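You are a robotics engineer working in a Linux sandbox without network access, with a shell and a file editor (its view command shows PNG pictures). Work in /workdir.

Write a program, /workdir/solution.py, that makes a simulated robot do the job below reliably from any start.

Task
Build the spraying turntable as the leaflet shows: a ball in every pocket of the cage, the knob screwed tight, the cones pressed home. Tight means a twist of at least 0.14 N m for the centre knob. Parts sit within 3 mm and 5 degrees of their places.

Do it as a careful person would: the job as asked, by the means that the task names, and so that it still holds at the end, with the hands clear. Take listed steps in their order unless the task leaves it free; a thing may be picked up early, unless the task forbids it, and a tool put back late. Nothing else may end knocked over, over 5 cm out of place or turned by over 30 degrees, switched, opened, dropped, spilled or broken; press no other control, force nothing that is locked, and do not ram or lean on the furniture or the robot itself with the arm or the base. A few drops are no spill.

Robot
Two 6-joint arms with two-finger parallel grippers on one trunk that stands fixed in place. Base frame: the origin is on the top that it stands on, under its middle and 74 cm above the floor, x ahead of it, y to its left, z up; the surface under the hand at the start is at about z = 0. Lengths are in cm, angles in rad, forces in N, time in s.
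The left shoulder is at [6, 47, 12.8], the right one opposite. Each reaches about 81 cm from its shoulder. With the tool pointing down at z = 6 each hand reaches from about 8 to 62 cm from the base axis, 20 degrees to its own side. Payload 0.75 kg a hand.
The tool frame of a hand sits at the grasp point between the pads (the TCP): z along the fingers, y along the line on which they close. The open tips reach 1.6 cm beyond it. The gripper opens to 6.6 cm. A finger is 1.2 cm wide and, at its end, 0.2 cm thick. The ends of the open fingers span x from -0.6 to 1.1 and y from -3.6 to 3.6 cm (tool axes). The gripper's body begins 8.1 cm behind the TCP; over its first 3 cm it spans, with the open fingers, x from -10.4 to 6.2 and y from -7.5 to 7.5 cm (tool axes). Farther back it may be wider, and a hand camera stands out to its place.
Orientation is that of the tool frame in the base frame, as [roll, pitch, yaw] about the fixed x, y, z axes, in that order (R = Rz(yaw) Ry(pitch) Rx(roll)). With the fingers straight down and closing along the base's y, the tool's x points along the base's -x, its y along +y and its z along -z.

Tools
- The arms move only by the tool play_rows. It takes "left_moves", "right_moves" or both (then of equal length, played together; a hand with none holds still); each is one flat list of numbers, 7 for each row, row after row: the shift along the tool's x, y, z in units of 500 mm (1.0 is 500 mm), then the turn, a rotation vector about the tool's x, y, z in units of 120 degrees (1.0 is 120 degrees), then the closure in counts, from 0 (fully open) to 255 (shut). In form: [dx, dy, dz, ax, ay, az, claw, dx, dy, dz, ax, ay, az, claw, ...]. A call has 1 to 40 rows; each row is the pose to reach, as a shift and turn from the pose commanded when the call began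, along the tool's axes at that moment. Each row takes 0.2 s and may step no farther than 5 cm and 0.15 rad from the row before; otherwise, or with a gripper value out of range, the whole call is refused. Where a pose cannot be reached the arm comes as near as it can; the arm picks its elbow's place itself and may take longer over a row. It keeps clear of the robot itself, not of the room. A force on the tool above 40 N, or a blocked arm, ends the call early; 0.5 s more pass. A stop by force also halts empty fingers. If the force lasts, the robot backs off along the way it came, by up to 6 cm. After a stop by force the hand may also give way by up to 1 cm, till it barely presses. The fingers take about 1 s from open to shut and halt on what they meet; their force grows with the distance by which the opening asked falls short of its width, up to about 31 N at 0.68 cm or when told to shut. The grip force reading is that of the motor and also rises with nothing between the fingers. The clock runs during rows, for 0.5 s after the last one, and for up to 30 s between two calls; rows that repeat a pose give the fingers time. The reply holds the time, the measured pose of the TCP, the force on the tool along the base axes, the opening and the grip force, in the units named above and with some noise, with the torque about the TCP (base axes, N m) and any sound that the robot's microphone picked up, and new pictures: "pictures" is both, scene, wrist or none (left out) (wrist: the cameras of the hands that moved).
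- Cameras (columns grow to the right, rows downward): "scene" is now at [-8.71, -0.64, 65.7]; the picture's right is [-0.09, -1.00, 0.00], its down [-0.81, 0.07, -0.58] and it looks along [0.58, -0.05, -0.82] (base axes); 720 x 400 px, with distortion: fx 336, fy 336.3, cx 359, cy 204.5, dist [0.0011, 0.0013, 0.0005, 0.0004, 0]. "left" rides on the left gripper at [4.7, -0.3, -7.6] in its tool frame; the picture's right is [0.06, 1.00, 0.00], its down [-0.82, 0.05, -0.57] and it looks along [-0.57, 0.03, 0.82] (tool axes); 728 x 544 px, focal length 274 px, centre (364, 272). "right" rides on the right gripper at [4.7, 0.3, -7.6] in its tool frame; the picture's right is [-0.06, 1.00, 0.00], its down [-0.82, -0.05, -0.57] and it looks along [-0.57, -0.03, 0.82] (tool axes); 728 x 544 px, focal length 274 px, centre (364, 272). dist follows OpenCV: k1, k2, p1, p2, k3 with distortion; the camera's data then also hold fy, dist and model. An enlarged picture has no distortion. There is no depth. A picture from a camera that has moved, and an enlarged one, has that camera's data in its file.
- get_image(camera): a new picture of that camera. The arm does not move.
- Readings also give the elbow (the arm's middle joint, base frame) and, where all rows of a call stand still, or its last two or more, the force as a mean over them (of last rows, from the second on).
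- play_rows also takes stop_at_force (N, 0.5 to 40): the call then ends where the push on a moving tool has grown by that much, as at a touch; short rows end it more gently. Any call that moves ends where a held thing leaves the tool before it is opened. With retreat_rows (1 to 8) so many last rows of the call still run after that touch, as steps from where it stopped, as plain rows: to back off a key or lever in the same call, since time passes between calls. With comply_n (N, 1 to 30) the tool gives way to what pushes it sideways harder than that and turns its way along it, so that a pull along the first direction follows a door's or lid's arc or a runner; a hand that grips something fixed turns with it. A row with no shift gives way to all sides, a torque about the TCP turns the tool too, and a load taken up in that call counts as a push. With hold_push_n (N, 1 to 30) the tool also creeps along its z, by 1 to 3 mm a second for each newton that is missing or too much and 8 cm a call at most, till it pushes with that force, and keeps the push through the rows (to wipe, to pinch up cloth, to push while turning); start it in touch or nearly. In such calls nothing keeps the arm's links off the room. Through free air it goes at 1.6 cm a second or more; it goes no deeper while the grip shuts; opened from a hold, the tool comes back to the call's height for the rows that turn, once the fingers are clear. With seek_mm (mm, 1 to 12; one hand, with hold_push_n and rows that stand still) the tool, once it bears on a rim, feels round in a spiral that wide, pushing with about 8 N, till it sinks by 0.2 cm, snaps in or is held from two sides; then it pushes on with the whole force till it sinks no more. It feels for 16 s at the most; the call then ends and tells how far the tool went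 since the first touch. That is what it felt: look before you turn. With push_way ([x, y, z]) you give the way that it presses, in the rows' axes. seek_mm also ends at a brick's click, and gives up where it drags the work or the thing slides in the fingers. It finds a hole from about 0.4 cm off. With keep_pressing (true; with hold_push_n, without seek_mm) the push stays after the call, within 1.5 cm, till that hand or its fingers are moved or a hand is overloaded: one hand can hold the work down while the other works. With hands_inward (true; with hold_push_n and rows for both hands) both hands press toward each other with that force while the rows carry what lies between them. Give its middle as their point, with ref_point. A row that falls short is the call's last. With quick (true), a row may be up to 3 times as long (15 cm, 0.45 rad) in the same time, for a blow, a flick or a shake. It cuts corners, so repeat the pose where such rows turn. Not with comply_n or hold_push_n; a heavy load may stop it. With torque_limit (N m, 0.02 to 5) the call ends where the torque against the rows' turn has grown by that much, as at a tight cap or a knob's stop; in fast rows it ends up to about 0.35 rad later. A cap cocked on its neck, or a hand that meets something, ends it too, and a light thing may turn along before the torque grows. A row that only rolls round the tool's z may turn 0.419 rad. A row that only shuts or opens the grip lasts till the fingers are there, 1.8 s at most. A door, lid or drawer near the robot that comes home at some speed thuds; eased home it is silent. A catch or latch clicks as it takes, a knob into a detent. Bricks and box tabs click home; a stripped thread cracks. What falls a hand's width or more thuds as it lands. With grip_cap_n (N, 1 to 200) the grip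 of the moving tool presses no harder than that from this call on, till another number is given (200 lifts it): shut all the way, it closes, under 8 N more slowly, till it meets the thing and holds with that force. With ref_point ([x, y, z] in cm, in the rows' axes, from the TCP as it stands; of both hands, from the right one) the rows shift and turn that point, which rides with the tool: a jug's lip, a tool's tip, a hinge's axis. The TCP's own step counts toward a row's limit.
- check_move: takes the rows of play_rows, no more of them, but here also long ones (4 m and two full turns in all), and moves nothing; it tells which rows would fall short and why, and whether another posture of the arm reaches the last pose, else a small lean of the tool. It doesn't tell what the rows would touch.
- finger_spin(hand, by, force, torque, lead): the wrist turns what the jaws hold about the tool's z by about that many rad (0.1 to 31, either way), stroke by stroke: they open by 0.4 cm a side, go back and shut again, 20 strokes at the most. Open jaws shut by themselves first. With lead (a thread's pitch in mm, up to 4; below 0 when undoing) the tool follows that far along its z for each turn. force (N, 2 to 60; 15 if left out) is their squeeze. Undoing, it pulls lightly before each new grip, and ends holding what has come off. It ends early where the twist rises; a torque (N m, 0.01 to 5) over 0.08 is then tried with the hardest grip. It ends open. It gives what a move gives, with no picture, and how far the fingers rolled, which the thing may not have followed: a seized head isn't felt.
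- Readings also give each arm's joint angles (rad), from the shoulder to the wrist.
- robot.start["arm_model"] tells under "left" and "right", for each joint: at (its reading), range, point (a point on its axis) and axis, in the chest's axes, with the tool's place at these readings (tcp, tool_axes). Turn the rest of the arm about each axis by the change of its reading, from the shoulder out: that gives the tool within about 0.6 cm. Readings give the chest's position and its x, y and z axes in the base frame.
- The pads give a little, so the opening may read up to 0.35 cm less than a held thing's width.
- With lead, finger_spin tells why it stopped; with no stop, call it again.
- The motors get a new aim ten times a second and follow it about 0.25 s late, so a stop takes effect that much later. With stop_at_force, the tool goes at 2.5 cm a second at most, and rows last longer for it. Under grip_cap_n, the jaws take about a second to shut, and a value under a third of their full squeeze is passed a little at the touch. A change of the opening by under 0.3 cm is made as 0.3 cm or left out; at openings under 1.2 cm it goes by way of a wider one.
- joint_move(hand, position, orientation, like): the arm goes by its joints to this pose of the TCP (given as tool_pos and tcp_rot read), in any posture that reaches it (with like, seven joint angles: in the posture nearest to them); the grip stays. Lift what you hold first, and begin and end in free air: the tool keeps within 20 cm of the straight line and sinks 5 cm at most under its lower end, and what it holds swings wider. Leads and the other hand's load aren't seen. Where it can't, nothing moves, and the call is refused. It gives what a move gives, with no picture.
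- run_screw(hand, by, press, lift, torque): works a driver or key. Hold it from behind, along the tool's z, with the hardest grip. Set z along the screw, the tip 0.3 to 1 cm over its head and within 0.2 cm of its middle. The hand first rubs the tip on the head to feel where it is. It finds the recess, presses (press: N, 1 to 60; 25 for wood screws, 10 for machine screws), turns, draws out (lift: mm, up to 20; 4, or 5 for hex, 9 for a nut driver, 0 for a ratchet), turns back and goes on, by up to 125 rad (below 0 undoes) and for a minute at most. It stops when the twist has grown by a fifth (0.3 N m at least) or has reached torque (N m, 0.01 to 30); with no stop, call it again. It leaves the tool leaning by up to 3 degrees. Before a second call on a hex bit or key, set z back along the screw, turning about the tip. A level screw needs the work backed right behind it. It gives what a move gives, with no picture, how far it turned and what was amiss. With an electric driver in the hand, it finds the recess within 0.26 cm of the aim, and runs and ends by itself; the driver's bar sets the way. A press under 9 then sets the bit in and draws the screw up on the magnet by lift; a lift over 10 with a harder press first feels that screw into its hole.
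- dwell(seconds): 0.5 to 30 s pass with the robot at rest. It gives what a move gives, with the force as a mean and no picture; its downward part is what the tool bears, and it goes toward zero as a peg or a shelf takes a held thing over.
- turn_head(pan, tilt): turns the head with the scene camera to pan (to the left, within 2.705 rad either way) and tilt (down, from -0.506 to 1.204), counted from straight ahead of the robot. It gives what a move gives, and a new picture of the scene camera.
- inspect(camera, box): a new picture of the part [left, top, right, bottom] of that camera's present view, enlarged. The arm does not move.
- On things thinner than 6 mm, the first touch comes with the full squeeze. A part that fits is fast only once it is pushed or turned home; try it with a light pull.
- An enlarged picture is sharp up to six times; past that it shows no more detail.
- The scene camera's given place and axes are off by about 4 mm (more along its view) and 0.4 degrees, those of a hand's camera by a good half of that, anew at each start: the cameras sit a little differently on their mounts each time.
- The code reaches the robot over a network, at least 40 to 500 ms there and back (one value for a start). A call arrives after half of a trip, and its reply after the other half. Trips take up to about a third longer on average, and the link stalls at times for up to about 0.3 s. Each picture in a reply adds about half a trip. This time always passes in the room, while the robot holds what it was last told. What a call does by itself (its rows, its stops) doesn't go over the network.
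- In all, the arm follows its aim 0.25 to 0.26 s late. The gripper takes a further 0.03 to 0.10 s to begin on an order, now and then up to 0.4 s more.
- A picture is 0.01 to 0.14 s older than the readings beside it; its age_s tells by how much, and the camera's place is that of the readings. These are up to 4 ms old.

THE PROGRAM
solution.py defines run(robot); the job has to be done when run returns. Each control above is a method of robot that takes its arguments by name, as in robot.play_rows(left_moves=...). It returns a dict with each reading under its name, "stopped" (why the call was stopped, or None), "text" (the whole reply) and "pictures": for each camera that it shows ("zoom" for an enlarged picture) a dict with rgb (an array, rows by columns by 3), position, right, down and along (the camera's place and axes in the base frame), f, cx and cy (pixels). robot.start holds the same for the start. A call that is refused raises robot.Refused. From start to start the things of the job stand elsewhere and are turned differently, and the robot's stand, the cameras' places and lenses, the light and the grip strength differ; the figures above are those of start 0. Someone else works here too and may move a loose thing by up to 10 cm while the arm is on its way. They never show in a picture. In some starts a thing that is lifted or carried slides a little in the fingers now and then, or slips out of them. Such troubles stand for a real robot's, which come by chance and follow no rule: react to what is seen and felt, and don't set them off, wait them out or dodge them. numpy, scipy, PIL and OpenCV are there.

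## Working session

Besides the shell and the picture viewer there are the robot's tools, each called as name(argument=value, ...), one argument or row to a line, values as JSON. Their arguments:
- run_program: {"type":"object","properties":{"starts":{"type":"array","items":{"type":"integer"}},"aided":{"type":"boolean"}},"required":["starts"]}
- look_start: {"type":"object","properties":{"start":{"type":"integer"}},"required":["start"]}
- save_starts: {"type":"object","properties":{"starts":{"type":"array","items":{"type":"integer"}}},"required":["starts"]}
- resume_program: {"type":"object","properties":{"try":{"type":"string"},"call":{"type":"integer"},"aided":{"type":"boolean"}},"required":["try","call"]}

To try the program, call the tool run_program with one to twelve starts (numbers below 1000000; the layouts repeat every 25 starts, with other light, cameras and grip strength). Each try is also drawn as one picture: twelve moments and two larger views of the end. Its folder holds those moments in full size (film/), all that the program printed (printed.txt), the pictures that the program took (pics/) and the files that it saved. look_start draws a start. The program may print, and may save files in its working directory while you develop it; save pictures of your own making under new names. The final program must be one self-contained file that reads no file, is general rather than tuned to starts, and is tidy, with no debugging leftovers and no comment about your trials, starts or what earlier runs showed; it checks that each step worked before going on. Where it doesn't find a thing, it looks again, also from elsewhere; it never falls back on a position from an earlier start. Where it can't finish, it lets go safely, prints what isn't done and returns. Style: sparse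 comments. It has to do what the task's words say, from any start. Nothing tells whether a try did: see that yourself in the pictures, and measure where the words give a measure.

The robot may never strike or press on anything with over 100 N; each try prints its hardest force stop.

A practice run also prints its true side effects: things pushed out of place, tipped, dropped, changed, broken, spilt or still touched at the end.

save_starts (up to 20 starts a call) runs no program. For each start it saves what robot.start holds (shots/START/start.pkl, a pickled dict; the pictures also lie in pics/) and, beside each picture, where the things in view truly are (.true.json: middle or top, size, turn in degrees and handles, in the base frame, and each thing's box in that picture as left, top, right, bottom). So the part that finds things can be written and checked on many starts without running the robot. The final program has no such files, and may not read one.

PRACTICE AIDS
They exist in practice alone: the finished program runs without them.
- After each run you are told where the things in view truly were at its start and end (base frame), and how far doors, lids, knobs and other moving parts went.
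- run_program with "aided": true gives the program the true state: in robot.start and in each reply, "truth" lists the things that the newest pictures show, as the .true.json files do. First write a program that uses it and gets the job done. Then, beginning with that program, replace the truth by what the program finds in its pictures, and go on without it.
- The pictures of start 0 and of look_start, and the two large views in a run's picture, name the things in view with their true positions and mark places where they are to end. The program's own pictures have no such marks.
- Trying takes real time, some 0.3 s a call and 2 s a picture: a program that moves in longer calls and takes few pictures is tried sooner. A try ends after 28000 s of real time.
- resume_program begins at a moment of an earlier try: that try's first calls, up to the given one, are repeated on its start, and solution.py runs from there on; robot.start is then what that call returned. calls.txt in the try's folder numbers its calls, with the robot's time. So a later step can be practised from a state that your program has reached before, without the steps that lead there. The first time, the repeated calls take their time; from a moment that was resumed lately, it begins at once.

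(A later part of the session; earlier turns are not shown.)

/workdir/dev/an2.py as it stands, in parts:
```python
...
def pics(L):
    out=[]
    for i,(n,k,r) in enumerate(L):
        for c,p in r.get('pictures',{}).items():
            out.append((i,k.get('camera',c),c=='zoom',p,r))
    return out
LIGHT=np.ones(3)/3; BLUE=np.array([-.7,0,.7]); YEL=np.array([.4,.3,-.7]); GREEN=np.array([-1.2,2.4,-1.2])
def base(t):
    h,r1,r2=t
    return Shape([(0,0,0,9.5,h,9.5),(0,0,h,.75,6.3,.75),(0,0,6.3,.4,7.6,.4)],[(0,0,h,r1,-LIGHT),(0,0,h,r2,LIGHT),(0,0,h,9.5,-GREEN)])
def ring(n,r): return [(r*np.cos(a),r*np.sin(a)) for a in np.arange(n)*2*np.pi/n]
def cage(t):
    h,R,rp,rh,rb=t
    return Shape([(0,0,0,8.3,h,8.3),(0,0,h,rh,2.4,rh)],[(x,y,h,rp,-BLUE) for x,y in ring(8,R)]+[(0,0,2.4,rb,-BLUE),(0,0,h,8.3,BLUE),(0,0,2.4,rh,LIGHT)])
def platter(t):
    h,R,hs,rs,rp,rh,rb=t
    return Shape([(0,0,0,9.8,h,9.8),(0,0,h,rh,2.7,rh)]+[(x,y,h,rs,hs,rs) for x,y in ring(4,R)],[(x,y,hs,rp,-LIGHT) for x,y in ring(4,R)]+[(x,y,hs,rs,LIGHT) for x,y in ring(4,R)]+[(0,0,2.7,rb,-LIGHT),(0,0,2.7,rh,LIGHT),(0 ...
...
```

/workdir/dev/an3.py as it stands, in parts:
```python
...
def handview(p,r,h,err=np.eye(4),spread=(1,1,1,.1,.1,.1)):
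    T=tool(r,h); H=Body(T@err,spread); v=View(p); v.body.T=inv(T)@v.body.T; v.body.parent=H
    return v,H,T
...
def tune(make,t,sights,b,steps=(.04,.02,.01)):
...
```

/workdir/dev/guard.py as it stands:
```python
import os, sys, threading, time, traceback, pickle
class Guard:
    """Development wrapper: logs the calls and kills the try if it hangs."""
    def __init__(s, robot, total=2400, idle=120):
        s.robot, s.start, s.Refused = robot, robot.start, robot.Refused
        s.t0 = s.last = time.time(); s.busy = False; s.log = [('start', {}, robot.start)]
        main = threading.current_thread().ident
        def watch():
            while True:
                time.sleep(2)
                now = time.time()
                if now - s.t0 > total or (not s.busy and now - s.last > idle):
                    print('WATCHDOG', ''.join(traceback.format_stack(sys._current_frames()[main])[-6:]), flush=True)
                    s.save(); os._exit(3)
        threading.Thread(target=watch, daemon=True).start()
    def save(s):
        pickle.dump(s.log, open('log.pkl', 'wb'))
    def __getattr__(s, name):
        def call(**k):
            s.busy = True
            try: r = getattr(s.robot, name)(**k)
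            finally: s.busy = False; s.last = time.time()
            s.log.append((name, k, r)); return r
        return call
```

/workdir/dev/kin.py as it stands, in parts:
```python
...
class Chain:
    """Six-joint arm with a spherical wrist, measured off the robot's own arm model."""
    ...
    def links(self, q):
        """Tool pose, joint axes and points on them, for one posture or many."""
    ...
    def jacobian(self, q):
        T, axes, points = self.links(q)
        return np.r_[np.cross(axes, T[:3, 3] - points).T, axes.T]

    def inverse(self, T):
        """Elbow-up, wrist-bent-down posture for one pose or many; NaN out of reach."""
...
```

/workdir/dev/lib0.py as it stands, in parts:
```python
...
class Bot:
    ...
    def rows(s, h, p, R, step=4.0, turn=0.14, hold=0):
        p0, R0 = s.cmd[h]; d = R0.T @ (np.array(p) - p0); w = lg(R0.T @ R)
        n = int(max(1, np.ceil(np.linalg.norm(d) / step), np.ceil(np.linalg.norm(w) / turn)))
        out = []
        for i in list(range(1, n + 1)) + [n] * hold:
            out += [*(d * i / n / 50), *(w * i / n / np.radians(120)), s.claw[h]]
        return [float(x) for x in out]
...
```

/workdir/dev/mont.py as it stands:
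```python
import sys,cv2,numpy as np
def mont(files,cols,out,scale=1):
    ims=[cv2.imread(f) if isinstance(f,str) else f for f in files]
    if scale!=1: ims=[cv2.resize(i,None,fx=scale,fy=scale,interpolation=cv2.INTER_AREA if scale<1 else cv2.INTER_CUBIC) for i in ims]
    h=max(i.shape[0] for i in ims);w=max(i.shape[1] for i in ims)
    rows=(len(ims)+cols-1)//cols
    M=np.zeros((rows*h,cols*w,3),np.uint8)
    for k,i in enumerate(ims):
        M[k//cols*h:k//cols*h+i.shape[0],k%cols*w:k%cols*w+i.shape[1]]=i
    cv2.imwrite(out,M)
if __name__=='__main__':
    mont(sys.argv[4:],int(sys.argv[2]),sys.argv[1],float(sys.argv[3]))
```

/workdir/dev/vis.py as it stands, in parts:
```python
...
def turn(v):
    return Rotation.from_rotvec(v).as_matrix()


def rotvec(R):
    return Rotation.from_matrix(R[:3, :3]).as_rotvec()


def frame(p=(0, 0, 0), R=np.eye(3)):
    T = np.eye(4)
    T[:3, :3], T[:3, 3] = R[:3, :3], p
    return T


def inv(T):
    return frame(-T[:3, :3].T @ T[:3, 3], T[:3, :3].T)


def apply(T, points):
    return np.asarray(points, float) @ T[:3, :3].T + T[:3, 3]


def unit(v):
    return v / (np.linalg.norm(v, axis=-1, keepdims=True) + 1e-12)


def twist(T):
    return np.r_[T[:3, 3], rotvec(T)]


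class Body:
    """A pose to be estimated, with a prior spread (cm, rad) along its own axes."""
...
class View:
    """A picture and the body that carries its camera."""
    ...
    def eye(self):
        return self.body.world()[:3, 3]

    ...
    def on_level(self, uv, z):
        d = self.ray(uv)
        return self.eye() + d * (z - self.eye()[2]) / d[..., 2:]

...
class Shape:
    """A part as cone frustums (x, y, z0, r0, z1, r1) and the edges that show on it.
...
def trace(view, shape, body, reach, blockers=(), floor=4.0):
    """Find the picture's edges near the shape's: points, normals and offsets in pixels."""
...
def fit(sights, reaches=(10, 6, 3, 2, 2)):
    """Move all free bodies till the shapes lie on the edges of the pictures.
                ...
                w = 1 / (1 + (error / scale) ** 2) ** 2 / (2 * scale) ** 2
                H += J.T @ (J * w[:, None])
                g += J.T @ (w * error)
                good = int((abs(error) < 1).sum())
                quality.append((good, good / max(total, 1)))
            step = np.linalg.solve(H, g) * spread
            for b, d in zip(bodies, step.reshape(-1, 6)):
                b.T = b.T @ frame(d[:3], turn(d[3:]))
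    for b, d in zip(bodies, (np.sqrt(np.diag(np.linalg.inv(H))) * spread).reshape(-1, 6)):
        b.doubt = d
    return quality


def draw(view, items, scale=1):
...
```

```bash
ls /workdir/runs; cd /workdir/runs; for d in 00[6-9]*; do stat -c '%y' $d/solution.py $d/log.pkl; done
```

```text
003_start11
004_start11
005_start11
007_start11
007_start3
007_start7
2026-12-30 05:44:10.712188110 +0000
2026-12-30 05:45:07.973576476 +0000
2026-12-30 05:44:10.912059428 +0000
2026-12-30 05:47:08.929582259 +0000
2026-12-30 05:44:11.065774277 +0000
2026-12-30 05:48:50.473587113 +0000
```

```bash
cd /workdir/dev && cat > an4.py <<'E'
import pickle
from kin import *
np.set_printoptions(suppress=True,linewidth=200,precision=2)
def tool(r,h): return frame(r[h+'_tool_pos'],Rotation.from_euler('xyz',r[h+'_tcp_rot']).as_matrix())
LOGS={s:pickle.load(open(f'/workdir/runs/007_start{s}/log.pkl','rb')) for s in (3,7,11)}
def levers(c,q):
    T,axes,pts=c.links(q)
    masses=[(pts[2],1),(pts[3],2),(apply(T,[0,0,-10]),5),(apply(T,[-8,0,-10]),5)]
    return np.array([[np.cross(p-pts[j],-Z)@axes[j]*(j<=last) for p,last in masses] for j in range(6)])/100
if __name__=='__main__':
  for s,L in LOGS.items():
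    for h in ('right','left'):
        c=Chain(L[0][2],h); rows=[]; prev=None
        for n,k,r in L:
            if n=='play_rows' and k['hand']==h:
                q=c.inverse(tool(r,h))
                if prev is not None: rows.append((k['qc'],q,q-prev[1],k['qc']-prev[0],levers(c,q)))
                prev=(k['qc'],q)
        if len(rows)<40: continue
        qc,q,dq,dc,lv=(np.array(a) for a in zip(*rows))
        print(s,h,len(rows))
        for j in range(6):
            e=(qc-q)[:,j]*1000
            for name,m in (('big',abs(dq[:,j])>.06),('small',(abs(dq[:,j])>.004)&(abs(dq[:,j])<=.06))):
                A=np.c_[np.ones(len(e)),np.sign(dq[:,j]),lv[:,j,[2]] if j!=1 else lv[:,j,[0,2]]]
                if j in(1,2): A=np.c_[A,np.sign(dq[:,j])*lv[:,j,2]]
                x=np.linalg.lstsq(A[m],e[m],rcond=None)[0]; print('  j',j,name,m.sum(),x,'rms %.1f'%np.std(e[m]-A[m]@x),end=' |')
            print()
E
timeout 300 python3 an4.py
```

```text
3 left 110
  j 0 big 28 [-1.12  1.45  0.  ] rms 2.1 |  j 0 small 43 [-0.68  1.78  0.  ] rms 1.8 |
  j 1 big 34 [ 22.84  25.38 -24.27 -78.27 -22.75] rms 3.5 |  j 1 small 36 [  99.42   16.4   338.81 -381.14  -10.21] rms 8.7 |
  j 2 big 35 [ -5.53 -16.12  -0.25  74.09] rms 7.3 |  j 2 small 53 [-75.59  29.26 240.32 -86.12] rms 11.0 |
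  j 3 big 31 [  -0.33    2.57 -101.37] rms 2.6 |  j 3 small 62 [ -0.69   2.93 -73.62] rms 2.6 |
  j 4 big 31 [  -0.63    2.   -139.69] rms 5.3 |  j 4 small 66 [ -0.81   3.28 -41.3 ] rms 6.7 |
  j 5 big 37 [-0.51  3.98 -0.  ] rms 3.8 |  j 5 small 45 [-0.68  2.54 -0.  ] rms 3.1 |
7 right 110
  j 0 big 36 [-0.66  0.65  0.  ] rms 1.7 |  j 0 small 36 [0.29 1.54 0.  ] rms 1.5 |
  j 1 big 38 [ -5.35   3.41 -26.23 -16.71  21.36] rms 3.8 |  j 1 small 33 [ 12.25  -1.28  -2.95 -63.02  30.74] rms 3.6 |
  j 2 big 34 [ 12.06  -9.27 -71.02  59.99] rms 6.5 |  j 2 small 58 [-20.94 -30.22  38.08 120.6 ] rms 6.7 |
  j 3 big 30 [ -0.13   2.15 -82.17] rms 2.7 |  j 3 small 67 [  0.43   3.64 -67.37] rms 2.6 |
  j 4 big 32 [  1.3    2.58 -72.43] rms 4.3 |  j 4 small 60 [  1.7    2.49 -50.45] rms 5.0 |
  j 5 big 38 [ 0.36  2.5  -0.  ] rms 2.7 |  j 5 small 52 [0.88 2.6  0.  ] rms 2.8 |
7 left 110
  j 0 big 33 [-0.42  1.58  0.  ] rms 1.9 |  j 0 small 31 [-0.17  1.88  0.  ] rms 1.4 |
  j 1 big 34 [-14.08   2.02 -71.71  13.48  23.97] rms 3.2 |  j 1 small 44 [ 19.    19.64   0.74 -77.06 -10.87] rms 3.3 |
  j 2 big 36 [  30.08  -14.54 -124.64   68.55] rms 4.8 |  j 2 small 47 [-13.28 -12.66  18.32  58.25] rms 5.7 |
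  j 3 big 31 [  -0.73    2.58 -101.05] rms 2.1 |  j 3 small 61 [  0.84   3.44 -86.55] rms 3.0 |
  j 4 big 33 [ -0.26   1.79 -30.05] rms 4.1 |  j 4 small 60 [  0.7    3.12 -58.67] rms 4.3 |
  j 5 big 35 [-0.65  2.52 -0.  ] rms 3.0 |  j 5 small 63 [-1.03  1.8  -0.  ] rms 3.8 |
```

```bash
cd /workdir/dev && cat > an5.py <<'E'
from an4 import *
from an2 import base,cage,platter,LIGHT
from an3 import handview,tune
import sys
B=base((1,5.5,7.3)); C=cage((1,6.4,1.28,1.9,.8)); Pl=platter((.9,6.8,2.0,1.2,.55,1.9,.8))
out={}
for s,L in LOGS.items():
    tr={t['name']:t for t in L[0][2]['truth']}
    zs=[r['pictures']['zoom'] for n,k,r in L if n=='inspect']
    cam=Body(frame(zs[0]['position']),[.4,.4,.4,.007,.007,.007])
    def sv(p):
        v=View(p,cam); v.body.T=inv(cam.prior)@v.body.T; return v
    flat=[.05,.05,0,0,0,.02]
    b=Body(frame((32,-1,0)),[.03,.03,0,0,0,0])
    c=Body(frame([*tr['ball cage']['centre'][:2],0],turn(Z*np.radians(tr['ball cage']['yaw']))),flat)
    p=Body(frame([*tr['turntable platter']['centre'][:2],0],turn(Z*np.radians(45+tr['turntable platter']['yaw']))),flat)
    q=fit([(sv(zs[0]),B,b),(sv(zs[1]),C,c),(sv(zs[2]),Pl,p)],(20,12,8,4,2,2)); print(s,q,twist(inv(cam.prior)@cam.T)*[1,1,1,57,57,57],[twist(inv(x.prior)@x.T) for x in (b,c,p)])
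    for x in (b,c,p): x.spread[:]=0
    for h in ('right','left'):
        ch=Chain(L[0][2],h); D=[]; pq=None; last=np.zeros(6); dirs=np.zeros(6)
        for n,k,r in L:
            if n!='play_rows' or k['hand']!=h: continue
            q=ch.inverse(tool(r,h))
            if pq is not None: dirs=np.where(abs(q-pq)>.003,np.sign(q-pq),dirs)
            pq=q
            if h not in r.get('pictures',{}): continue
            best=None; T=tool(r,h)
            guesses=[last]+[np.r_[0,0,0,np.radians([a,e,0])] for a in (-4,0,4) for e in (-4,0,4)]
            for g in guesses:
                E=inv(T)@frame(T[:3,3]+g[:3],turn(g[3:])@T[:3,:3])
                v,H,T=handview(r['pictures'][h],r,h,E); S=[(v,sh,bd) for sh,bd in ((B,b),(C,c),(Pl,p))]
                qq=fit(S,(20,14,9,5,3,2,2)); n=sum(a for a,_ in qq)
                if best is None or n>best[0]: best=n,qq,H
                if n>150 and max(f for a,f in qq if a>40)>.75: break
            n,qq,H=best
            if n>150 and max(f for a,f in qq if a>40)>.6:
                last=np.r_[H.T[:3,3]-T[:3,3],rotvec(H.T@inv(T))]; D.append(dict(q=q,T=T,H=H.T,doubt=H.doubt,dirs=dirs.copy(),n=n,qc=k['qc']))
        print(h,len(D)); out[s,h]=D
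pickle.dump(out,open('poses.pkl','wb'))
E
time timeout 550 python3 an5.py
```

```text
3 [(412, 0.8583333333333333), (456, 0.8539325842696629), (331, 0.7825059101654847)] [ 0.589  0.107 -0.66   0.214  0.568 -0.08 ] [array([ 0.089, -0.004,  0.   ,  0.   ,  0.   ,  0.   ]), array([-0.063,  0.132,  0.   ,  0.   ,  0.   , -0.002]), array([-0.085, -0.071,  0.   ,  0.   ,  0.   ,  0.005])]
right 19
left 60
7 [(425, 0.8854166666666666), (452, 0.8173598553345389), (337, 0.8004750593824228)] [0.665 0.201 0.29  0.087 0.731 0.133] [array([0.088, 0.003, 0.   , 0.   , 0.   , 0.   ]), array([ 0.005,  0.139,  0.   ,  0.   ,  0.   , -0.003]), array([-0.039, -0.116,  0.   ,  0.   ,  0.   ,  0.001])]
right 60
left 60
11 [(415, 0.8645833333333334), (435, 0.8301526717557252), (306, 0.7303102625298329)] [ 0.303 -0.145  0.054  0.283  0.232  0.057] [array([ 0.078, -0.011,  0.   ,  0.   ,  0.   ,  0.   ]), array([ 0.089,  0.055,  0.   ,  0.   ,  0.   , -0.006]), array([-0.11 ,  0.045,  0.   ,  0.   ,  0.   ,  0.006])]
right 20
left 0
real	0m18.978s
user	0m18.387s
sys	0m0.665s
```

```bash
cd /workdir/dev && cat > an6.py <<'E'
from an4 import *
D=pickle.load(open('poses.pkl','rb'))
def adj(T):
    # twist given in frame T -> world twist about the TCP (TCP = origin of T)
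    R=T[:3,:3]; return np.block([[R,np.zeros((3,3))],[np.zeros((3,3)),R]])
for key in ((3,'left'),(7,'right'),(7,'left')):
    s,h=key; c=Chain(LOGS[s][0][2],h); data=D[key]
    for model in ('offs','offs+mount','offs+mount+base','+sag','+play','+dirs'):
        A=[];y=[];W=[]
        for d in data:
            J=c.jacobian(d['q']); T=d['T']; lv=levers(c,d['q'])
            cols=[J]; pri=[.05]*6
            if model!='offs': cols.append(adj(T)); pri+=[.3]*3+[.005]*3
            if model not in('offs','offs+mount'):
                r=T[:3,3]-c.shoulder; Bm=np.eye(6); Bm[:3,3:]=np.cross(np.eye(3),r).T; cols.append(Bm); pri+=[.5]*3+[.01]*3
            if model[0]=='+':
                cols+= [J*lv[:,2],J[:,1:2]*lv[1,0]]; pri+=[.1]*7
            if model in('+play','+dirs'):
                cols.append(J*np.tanh(lv[:,2]/.01)); pri+=[.01]*6
            if model=='+dirs':
                cols.append(J*d['dirs']); pri+=[.01]*6
            M=np.hstack(cols); e=np.r_[d['H'][:3,3]-T[:3,3],rotvec(d['H']@inv(T))]
            w=1/np.hypot(d['doubt'],[.03]*3+[.002]*3); Rb=adj(T).T
            A.append(Rb@M); y.append(Rb@e); W.append(w)
        A,y,W=np.array(A),np.array(y),np.array(W); pri=np.array(pri)
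        for it in range(4):
            Aw=(A*W[...,None]).reshape(-1,A.shape[-1]); x=np.linalg.solve(Aw.T@Aw+np.diag(1/pri**2),Aw.T@(y*W).ravel()); res=y-A@x
            if it==0: W0=W.copy()
            W=W0/np.sqrt(1+(res*W0/2)**2)
        print(key,model,'rms',np.sqrt(np.mean(res[:,:3]**2,0))*10,'mm',np.degrees(np.median(abs(res[:,3:]),0)*1.48),'deg')
        if model in('+sag','+dirs'): print('   offs',x[:6]*1000,'mount',x[6:9]*10,x[9:12]*1000,'base',x[12:15]*10,x[15:18]*1000,'\n   sag',x[18:25]*1000,'play',x[25:31]*1000,'dirs',x[31:]*1000)
E
timeout 300 python3 an6.py
```

```text
(3, 'left') offs rms [4.03 3.01 1.65] mm [0.94 0.67 0.66] deg
(3, 'left') offs+mount rms [3.15 2.54 1.27] mm [0.7  0.59 0.68] deg
(3, 'left') offs+mount+base rms [1.94 1.88 0.89] mm [0.42 0.46 0.71] deg
(3, 'left') +sag rms [2.02 1.92 0.78] mm [0.36 0.45 0.56] deg
   offs [ 10.63  13.93 -34.86 -71.69 -28.69  -0.29] mount [ 3.7  -0.87  1.01] [-8.57 -7.07  0.  ] base [-11.12  -4.34   5.66] [11.05 -3.19 -0.43] 
   sag [  0.    24.55  59.41  38.57  42.98   0.   -32.34] play [] dirs []
(3, 'left') +play rms [2.04 1.87 0.79] mm [0.38 0.44 0.57] deg
(3, 'left') +dirs rms [2.06 1.87 0.78] mm [0.36 0.43 0.58] deg
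   offs [  9.88  13.07 -28.7  -71.44 -29.29  -1.12] mount [ 3.76 -0.89  0.98] [-8.74 -6.64  0.01] base [-11.62  -4.06   6.21] [11.03 -3.25 -0.4 ] 
   sag [  0.    36.62  36.49  92.72 -34.87   0.   -48.73] play [ 0.    0.52 -1.15 -2.56  2.13  0.  ] dirs [-0.32 -0.19  0.02 -0.33 -0.78  0.94]
(7, 'right') offs rms [3.09 2.62 0.83] mm [0.35 0.53 0.33] deg
(7, 'right') offs+mount rms [1.46 2.36 0.79] mm [0.38 0.29 0.21] deg
(7, 'right') offs+mount+base rms [1.32 2.28 0.64] mm [0.28 0.27 0.21] deg
(7, 'right') +sag rms [1.24 2.11 0.6 ] mm [0.37 0.26 0.21] deg
   offs [-13.15  -8.29 -14.02  29.64  24.96  17.59] mount [ 2.62  1.64 -2.45] [-3.58 -4.08  0.18] base [ 4.23  0.26 -0.08] [-8.64  1.65 -0.53] 
   sag [  0.    13.59  59.23 -14.46 -63.97   0.     7.6 ] play [] dirs []
(7, 'right') +play rms [1.3  2.06 0.6 ] mm [0.37 0.22 0.19] deg
(7, 'right') +dirs rms [1.28 2.01 0.56] mm [0.37 0.22 0.2 ] deg
   offs [-13.17  -2.72 -15.68  30.24  24.96  17.47] mount [ 2.64  1.58 -2.5 ] [-3.04 -4.11  0.17] base [ 4.02  0.12 -0.17] [-7.41  0.47 -0.53] 
   sag [  0.     4.03  62.84 -65.66 -57.94   0.    15.45] play [ 0.   -0.11 -0.63  2.17 -0.77  0.  ] dirs [-0.66 -0.69 -0.62 -0.59 -0.93 -0.05]
(7, 'left') offs rms [3.2  2.8  1.12] mm [0.61 0.71 0.62] deg
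(7, 'left') offs+mount rms [2.13 2.56 0.98] mm [0.52 0.54 0.64] deg
(7, 'left') offs+mount+base rms [2.02 2.29 0.86] mm [0.59 0.46 0.58] deg
(7, 'left') +sag rms [1.99 2.14 0.76] mm [0.6  0.52 0.53] deg
   offs [ 19.02 -28.99 -17.31 -71.54 -12.44  69.6 ] mount [ 2.69  1.38 -2.75] [-4.2  -8.12 -0.7 ] base [-2.55 -2.97 -0.99] [18.66 18.6  -0.76] 
   sag [   0.     52.16   49.08  -94.27 -129.45    0.    -42.26] play [] dirs []
(7, 'left') +play rms [2.02 2.14 0.76] mm [0.57 0.48 0.51] deg
(7, 'left') +dirs rms [1.98 2.13 0.69] mm [0.55 0.46 0.56] deg
   offs [ 19.18 -31.85 -13.62 -71.25 -12.4   69.75] mount [ 2.74  1.33 -2.97] [-4.33 -8.12 -0.7 ] base [-2.39 -2.94 -1.35] [19.2  18.93 -0.77] 
   sag [  0.    58.38  38.34 -61.3  -91.5    0.   -40.33] play [ 0.   -1.27 -0.54 -2.62 -0.99  0.  ] dirs [-0.01 -0.74 -0.04 -1.11 -0.17  0.91]
```

```bash
cd /workdir/dev && cat > an7.py <<'E'
from an4 import *
D=pickle.load(open('poses.pkl','rb'))
def adj(T):
    R=T[:3,:3]; return np.block([[R,np.zeros((3,3))],[np.zeros((3,3)),R]])
def feats(c,d):
    q=d['q']; J=c.jacobian(q); T=d['T']; lv=levers(c,q); _,axes,pts=c.links(q)
    r=T[:3,3]-c.shoulder; Bm=np.eye(6); Bm[:3,3:]=np.cross(np.eye(3),r).T
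    F={'offs':J*.05,'mount':adj(T)*([.3]*3+[.005]*3),'base':Bm*([.5]*3+[.01]*3),'sag':np.c_[J*lv[:,2],J[:,1:2]*lv[1,0]]*.1,
       'mountrot':adj(T)[:,3:]*.05,'sincos':np.c_[J*np.sin(q),J*np.cos(q)]*.02,'sin2':np.c_[J*np.sin(2*q),J*np.cos(2*q)]*.01,'lin':J*q*.02,'dirs':J*d['dirs']*.005,'play':J*np.tanh(lv[:,2]/.01)*.01}
    def link(j,Rl):
        M=np.zeros((6,6)); M[:3,:3]=Rl*.3; M[3:,3:]=Rl*.02; M[:3,3:]=np.cross(Rl.T,T[:3,3]-pts[j]).T*.02; return M
    fr=lambda a,b: np.array([a,b,np.cross(a,b)]).T
    F['l1']=link(0,fr(axes[0],axes[1])); F['l2']=link(2,fr(axes[1],unit(pts[2]-pts[1]))); F['l3']=link(3,fr(axes[2],axes[3])); F['l4']=link(4,fr(axes[3],axes[4])); F['l5']=link(4,fr(axes[4],axes[5]))
    F['worldrot']=np.r_[np.zeros((3,3)),np.eye(3)]*.05
    F['rotonly']=np.r_[np.zeros((3,6)),J[3:]]*.05
    return F
def score(key,names,verbose=False):
    s,h=key; data=D[key]; FF=FE[key]
    A=np.array([adj(d['T']).T@np.hstack([F[n] for n in names]) for d,F in zip(data,FF)])
    y=np.array([adj(d['T']).T@np.r_[d['H'][:3,3]-d['T'][:3,3],rotvec(d['H']@inv(d['T']))] for d in data])
    W0=np.array([1/np.hypot(d['doubt'],[.03]*3+[.002]*3) for d in data]); W=W0
    for it in range(5):
        Aw=(A*W[...,None]).reshape(-1,A.shape[-1]); x=np.linalg.solve(Aw.T@Aw+np.eye(A.shape[-1]),Aw.T@(y*W).ravel()); res=y-A@x; W=W0/np.sqrt(1+(res*W0/2)**2)
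    if verbose: return res,x
    return np.log(1+(res*W0/2)**2).sum()*2.5+x@x+np.linalg.slogdet(Aw.T@Aw+np.eye(A.shape[-1]))[1],np.median(abs(res),0)*1.48*[10,10,10,57,57,57]
keys=((3,'left'),(7,'right'),(7,'left'))
FE={k:[feats(Chain(LOGS[k[0]][0][2],k[1]),d) for d in D[k]] for k in keys}
if __name__=='__main__':
    names=['offs','mount']
    for it in range(6):
        c=sorted((sum(score(k,names+[n])[0] for k in keys),n) for n in FE[keys[0]][0] if n not in names)
        names.append(c[0][1]); print([(n,int(v)) for v,n in c[:4]],[score(k,names)[1] for k in keys])
    res,x=score(keys[1],names[:4],True)
    for d,r in list(zip(D[keys[1]],res))[:24]: print(d['q'],d['n'],r*[10,10,10,57,57,57],d['doubt']*[10,10,10,57,57,57])
E
timeout 500 python3 an7.py
```

```text
[('base', 2636), ('l1', 2825), ('l5', 2833), ('worldrot', 2844)] [array([1.25, 1.5 , 0.72, 0.41, 0.45, 0.68]), array([1.12, 0.93, 0.58, 0.28, 0.26, 0.19]), array([1.45, 1.69, 0.89, 0.6 , 0.45, 0.53])]
[('l5', 2591), ('worldrot', 2621), ('sag', 2625), ('rotonly', 2630)] [array([1.31, 1.58, 0.59, 0.45, 0.46, 0.5 ]), array([1.03, 1.16, 0.5 , 0.33, 0.26, 0.19]), array([1.24, 1.83, 0.61, 0.56, 0.46, 0.47])]
[('rotonly', 2595), ('l3', 2602), ('worldrot', 2605), ('sincos', 2608)] [array([1.18, 1.27, 0.5 , 0.41, 0.47, 0.45]), array([1.07, 1.13, 0.49, 0.37, 0.27, 0.19]), array([1.1 , 1.55, 0.49, 0.5 , 0.45, 0.48])]
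[('l3', 2586), ('worldrot', 2609), ('mountrot', 2614), ('l4', 2614)] [array([1.17, 0.69, 0.46, 0.41, 0.49, 0.45]), array([1.03, 1.23, 0.46, 0.37, 0.3 , 0.19]), array([1.28, 1.21, 0.56, 0.51, 0.47, 0.46])]
[('worldrot', 2599), ('l4', 2600), ('l1', 2604), ('mountrot', 2605)] [array([1.18, 0.75, 0.51, 0.43, 0.44, 0.4 ]), array([0.99, 1.18, 0.46, 0.37, 0.26, 0.19]), array([1.18, 1.19, 0.54, 0.57, 0.42, 0.49])]
[('l1', 2612), ('l4', 2615), ('mountrot', 2618), ('play', 2624)] [array([1.19, 0.67, 0.43, 0.42, 0.44, 0.4 ]), array([0.98, 1.2 , 0.47, 0.37, 0.26, 0.19]), array([1.03, 1.1 , 0.56, 0.5 , 0.46, 0.45])]
[ 0.46 -0.1   1.78 -0.    1.49  2.56] 241 [-2.05 -0.15  0.54  0.36  0.73 -0.41] [0.74 0.77 0.33 0.21 0.2  0.12]
[ 1.4   0.75  0.84 -0.5   1.63  2.37] 441 [-0.21 -0.14  0.18 -0.05 -0.05  0.01] [0.2  0.27 0.23 0.1  0.08 0.06]
[1.01 0.65 0.89 0.   1.63 1.  ] 432 [-1.64  0.94  0.49  0.51  0.38  0.28] [0.46 0.17 0.11 0.05 0.18 0.04]
[ 1.03  0.65  0.82 -0.03  1.73  0.98] 457 [-1.94  1.79  0.46  0.03  0.29  0.17] [0.52 0.19 0.12 0.05 0.18 0.03]
[ 1.03  0.65  0.81 -0.03  1.73  0.98] 464 [-1.4   0.81 -0.47  0.37  0.39  0.07] [0.55 0.2  0.12 0.05 0.19 0.03]
[ 0.7  -0.07  1.71 -0.07  1.65  0.26] 355 [-0.03  1.46 -0.6   0.28  0.2   0.2 ] [0.68 0.45 0.26 0.11 0.18 0.05]
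[ 1.05  0.54  0.92 -0.    1.7   2.43] 476 [ 0.32 -0.23 -0.06 -0.08 -0.06  0.02] [0.25 0.68 0.17 0.19 0.07 0.04]
[1.05 0.77 0.44 0.02 1.98 0.34] 451 [-0.2  -5.39 -0.18 -1.2  -0.06 -0.91] [0.77 0.26 0.28 0.06 0.21 0.03]
[1.07 0.82 0.44 0.01 1.97 0.3 ] 437 [ 0.08 -4.92  0.   -1.2  -0.16 -0.94] [0.94 0.26 0.29 0.07 0.29 0.05]
[ 1.07  0.8   0.47 -0.02  1.97  0.3 ] 409 [-0.11 -4.93  1.06 -1.74 -0.39 -1.1 ] [1.   0.32 0.34 0.08 0.31 0.06]
[ 0.24  0.06  1.67  0.23  1.71 -0.58] 334 [-0.56  0.41 -0.19 -0.12  0.15 -0.28] [0.46 0.69 0.25 0.18 0.12 0.1 ]
[ 1.05  0.55  1.08  0.07  1.37 -1.94] 396 [ 0.79  1.92 -0.31  0.94 -0.56 -0.65] [0.38 0.46 0.14 0.17 0.14 0.1 ]
[1.03 0.54 1.05 0.   1.6  1.23] 454 [-1.67  0.72 -0.3   0.2   0.52  0.01] [0.52 0.17 0.13 0.05 0.19 0.03]
[ 1.    0.56  1.03 -0.01  1.6   1.27] 430 [-1.5   0.98 -0.33  0.22  0.46  0.12] [0.51 0.16 0.1  0.05 0.19 0.03]
[ 1.    0.57  1.05 -0.02  1.64  1.27] 405 [-0.99  0.54 -0.42 -0.03  0.18  0.02] [0.42 0.14 0.09 0.04 0.16 0.04]
[-0.01 -0.06  2.    0.46  1.49  2.13] 284 [-1.2  -0.24  0.52  0.47  0.47 -0.68] [0.48 0.48 0.2  0.15 0.15 0.11]
[0.87 0.34 1.29 0.3  1.37 2.  ] 513 [ 0.71 -0.76 -0.19 -0.25 -0.05  0.01] [0.3  0.62 0.19 0.17 0.09 0.07]
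[ 1.08  0.59  0.89 -0.01  1.66  2.54] 523 [ 0.32 -0.23  0.11 -0.18  0.11 -0.11] [0.19 0.58 0.17 0.18 0.06 0.04]
[ 1.1   0.64  0.81 -0.01  1.72  2.52] 536 [-0.34 -0.47  0.16  0.27 -0.16 -0.04] [0.2  0.54 0.18 0.17 0.06 0.04]
[ 1.09  0.63  0.81 -0.01  1.72  2.54] 534 [ 0.8  -0.55  0.44 -0.07 -0.05 -0.06] [0.2  0.56 0.18 0.18 0.06 0.04]
[ 0.57 -0.1   1.87 -0.    1.39  2.27] 301 [-1.81 -0.76 -0.17  0.14  0.79 -0.39] [0.56 0.56 0.19 0.17 0.18 0.11]
[0.82 0.43 1.15 0.4  1.45 0.61] 413 [-1.56 -4.54 -0.21 -1.32  0.45 -0.95] [0.86 0.38 0.23 0.09 0.23 0.11]
[0.75 0.53 1.01 0.51 1.56 1.63] 420 [ 0.77 -0.54 -0.34 -0.21 -0.1  -0.07] [0.45 0.49 0.24 0.12 0.11 0.07]
[0.75 0.49 1.   0.47 1.59 1.6 ] 396 [ 1.09 -1.15  0.85  0.    0.06 -0.02] [0.55 0.55 0.26 0.13 0.13 0.08]
```

```bash
cd /workdir/dev && sed -i 's/    for b, d in zip(bodies, (np.sqrt(np.diag(np.linalg.inv(H))) \* spread).reshape(-1, 6)):/    cov = np.linalg.inv(H) * np.outer(spread, spread)\n    for k, b in enumerate(bodies):/; s/^        b.doubt = d/        b.cov = cov[6 * k:6 * k + 6, 6 * k:6 * k + 6]\n        b.doubt = np.sqrt(np.diag(b.cov))/' vis.py && cat > an8.py <<'E'
from an4 import *
from an2 import base,cage,platter,LIGHT,BLUE,GREEN,YEL,ring,L5,pics
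from an3 import handview,tune
from mont import mont
np.set_printoptions(precision=3)
D=pickle.load(open('poses.pkl','rb'))
def cage2(t):
    h,R,rp,rh,rb,H,ro=t
    return Shape([(0,0,0,8.3,h,8.3),(0,0,h,rh,H,rh)],[(x,y,h,rp,-BLUE) for x,y in ring(8,R)]+[(0,0,H,rb,-LIGHT),(0,0,h,ro,LIGHT),(0,0,H,rh,LIGHT),(0,0,0,8.3,BLUE)])
def base2(t):
    h,r1,r2=t
    return Shape([(0,0,0,9.5,h,9.5),(0,0,h,.75,6.3,.75),(0,0,6.3,.4,7.6,.4)],[(0,0,h,r1,-LIGHT),(0,0,h,r2,LIGHT),(0,0,h,9.5,-GREEN),(0,0,0,9.5,-GREEN)])
def platter2(t):
    h,R,hs,rs,rp,rh,rb,H=t
    return Shape([(0,0,0,9.8,h,9.8),(0,0,h,rh,H,rh)]+[(x,y,h,rs,hs,rs) for x,y in ring(4,R)],[(x,y,hs,rp,-LIGHT) for x,y in ring(4,R)]+[(x,y,hs,rs,LIGHT) for x,y in ring(4,R)]+[(0,0,H,rb,-LIGHT),(0,0,H,rh,LIGHT),(0,0,h,9.8,LIGHT),(0,0,0,9.8,LIGHT)])
ims=[]
for name,make,t,off in (('ball cage',cage2,(1,6.4,1.28,1.9,.8,2.4,8.3),0),('turntable platter',platter2,(.9,6.8,2,1.2,.55,1.9,.8,2.7),45),(None,base2,(1,5.5,7.3),0)):
  for s in (3,7):
    L=LOGS[s]; tr={t['name']:t for t in L[0][2]['truth']}
    b=Body(frame((32,-1,0))) if name is None else Body(frame([*tr[name]['centre'][:2],0],turn(Z*np.radians(off+tr[name]['yaw']))))
    S=[]
    for h in ('left','right'):
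        for d in D[s,h]:
            r=[r for n,k,r in L if n=='play_rows' and k['hand']==h and k['qc'] is d['qc'] or n=='play_rows' and k['hand']==h and (k['qc']==d['qc']).all()][0]
            v,H,T=handview(r['pictures'][h],r,h,inv(d['T'])@d['H'])
            if np.linalg.norm(v.eye()-b.T[:3,3])<32:
                q=fit([(v,make(t),b)],(6,3,2))[0]
                if q[0]>200: S.append((v,H))
    print(len(S)); tt=tune(make,t,S[:30],b)
    if s==7:
        v,H=min(S,key=lambda a:-np.hypot(*(a[0].eye()-b.T[:3,3])[:2])/a[0].eye()[2]**2); ims.append(draw(v,[(make(tt),b)],2)[:600,300:1100])
mont(ims,2,'m1.png',.9)
E
time timeout 550 python3 an8.py
```

```text
10
cage2 [0.796 6.428 1.255 1.907 0.815 2.277 8.327] [0.384 0.034 0.007 0.011 0.009 0.391 0.044]
11
cage2 [0.818 6.421 1.268 1.903 0.824 2.282 8.313] [0.041 0.011 0.003 0.005 0.007 0.046 0.014]
3
platter2 [0.896 6.803 1.992 1.184 0.533 1.931 0.805 2.713] [0.578 0.016 0.577 0.007 0.01  0.014 0.015 0.578]
12
platter2 [0.896 6.801 1.987 1.184 0.534 1.921 0.804 2.706] [0.085 0.006 0.084 0.003 0.005 0.006 0.007 0.086]
63
base2 [0.93  5.488 7.311] [0.016 0.002 0.002]
93
base2 [0.597 5.488 7.306] [0.059 0.002 0.002]
real	0m13.477s
user	0m12.353s
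sys	0m1.217s
```

View /workdir/dev/m1.png

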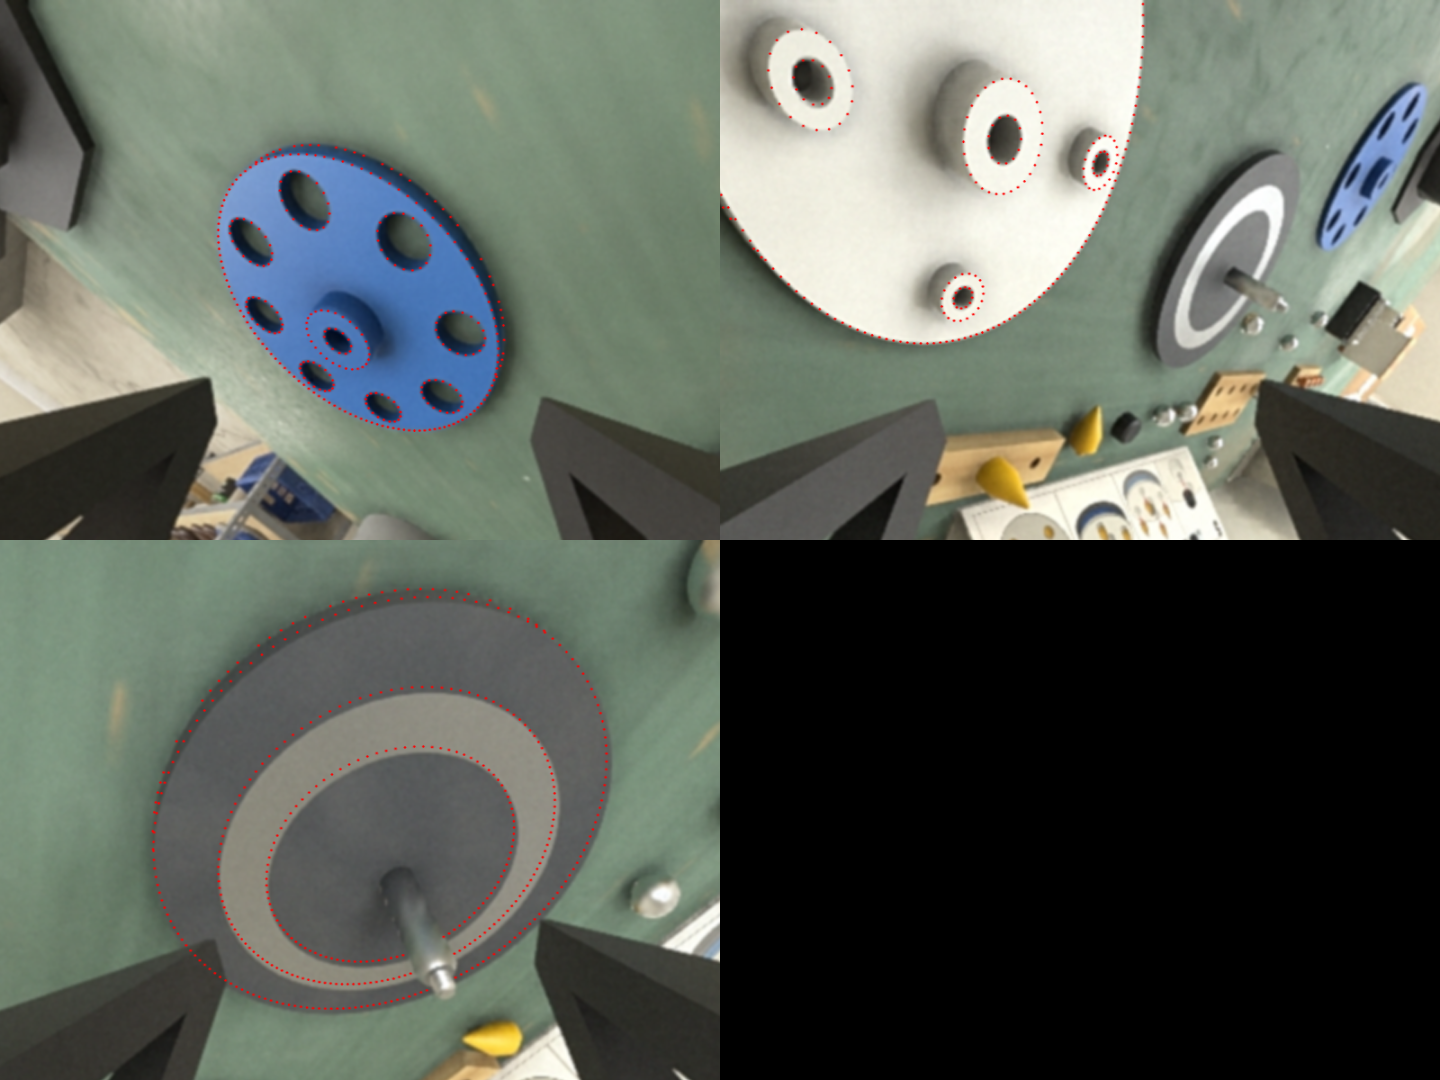

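```bash
cd /workdir/dev && cat > an9.py <<'E'
from an2 import *
from an3 import handview
from scipy.optimize import minimize
P5=pics(L5); byi={i:(c,z,p,r) for i,c,z,p,r in P5 if c!='scene'}
def pair(i,h='right'):
    c,z,p,r=byi[i]; T=tool(r,h); E=inv(T)@frame(T[:3,3]+[.1,.6,-.4],turn(np.radians([.3,-1.3,0]))@T[:3,:3])
    v,H,T=handview(p,r,h,E); w=View(byi[i+1][2],H); w.body.T=v.body.T
    return v,w,H
ims=[]
B=Shape([(0,0,-1.2,9.5,0,9.5)],[(0,0,0,5.5,-LIGHT),(0,0,0,7.3,LIGHT),(0,0,0,9.5,-GREEN)]); b=Body(frame((32,-1,0)))
for i in (13,15):
    v,w,H=pair(i); print(fit([(v,B,b),(w,B,b)],(20,12,6,3,2)))
    im=draw(w,[(Shape([(0,0,0,.75,4.9,.75),(0,0,4.9,.75,5.3,.45),(0,0,5.3,.4,6.4,.4)],[(0,0,6.4,.3,LIGHT)],LIGHT),b)]); ims.append(im)
    if i==13:
        ims.append(draw(v,[(Shape([(0,0,-1.2,9.5,0,9.5)],[(0,0,-1.2,9.5,LIGHT),(0,0,0,9.5,LIGHT)]),b)],3)[:544,700:1428])
def cone(t):
    a,bb,rt,rp,rq,zq=t
    return Shape([(0,0,0,rq,zq,rp),(0,0,zq,rp,a,rp),(0,0,a,1.3,bb,1.3),(0,0,bb,1.3,5.18,rt),(0,0,5.18,rt,5.3,rt*.5)],[],YEL)
t=np.array([.9,2.5,.2,.5,.4,.3]); S=[]
def axis_frame(p,a):
    x=unit(np.cross([0.01,0.013,1],a)); return frame(p,np.array([x,np.cross(a,x),a]).T)
for i,(ctr,yaw,tilt) in ((5,([47.7,-8.1,1.3],90,90)),(7,([47.7,-8.1,1.3],90,90)),(9,([47.7,-8.1,1.3],90,90)),(11,([47.7,-8.1,1.3],90,90)),(3,([38.2,-32.9,1.1],60,112))):
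    if i not in byi or i+1 not in byi: continue
    v,w,H=pair(i); H.spread[:]=0; best=None
    m=((w.rgb@YEL)>50).astype(np.uint8); n,lab,st,cen=cv2.connectedComponentsWithStats(m); k=1+st[1:,4].argmax(); ctr=w.on_level(cen[k],1.3)
    for yaw in range(0,360,30):
        a=np.array([np.cos(np.radians(yaw)),np.sin(np.radians(yaw)),0]); c=Body(axis_frame(ctr-2.3*a,a),[1,1,1,.4,.4,0])
        q=fit([(w,cone(t),c)],(40,25,15,8,4,2))[0]
        if best is None or q[0]>best[0][0]: best=q,c
    print(i,best[0],best[1].T[:3,2:].T); S.append((w,best[1]))
def cost(t):
    e=0
    for w,c in S:
        fit([(w,cone(t),c)],(3,)); o=trace(w,cone(t),c,4); e+=(np.log(1+o[3]**2).sum()+3*(o[4]-len(o[3])))/o[4]
    return e
r=minimize(cost,t,method='Powell',options=dict(maxfev=250,xtol=.01,direc=np.eye(6)*.05)); print(r.x,r.fun,cost(t)); cost(r.x)
ims.append(draw(S[1][0],[(cone(r.x),S[1][1])]))
mont(ims,2,'m1.png')
E
time timeout 550 python3 an9.py
```

```text
[(384, 0.9672544080604534), (226, 0.9416666666666667)]
[(385, 0.9459459459459459), (209, 0.8931623931623932)]
5 (224, 0.6607669616519174) [[  0.481   0.79   -0.379]
 [ 37.021 -35.354   1.492]]
7 (164, 0.8367346938775511) [[  0.083   0.996  -0.026]
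 [ 47.239 -10.219   1.069]]
9 (230, 0.7986111111111112) [[  0.108   0.994  -0.031]
 [ 47.266 -10.588   0.913]]
11 (160, 0.7111111111111111) [[  0.065   0.998   0.025]
 [ 47.542 -10.352   0.695]]
3 (169, 0.6814516129032258) [[  0.456   0.816  -0.354]
 [ 36.778 -34.325   1.633]]
[0.95  2.486 0.188 0.502 0.421 0.281] 1.8156735903530876 3.159073533158005
real	0m7.095s
user	0m7.047s
sys	0m0.188s
```

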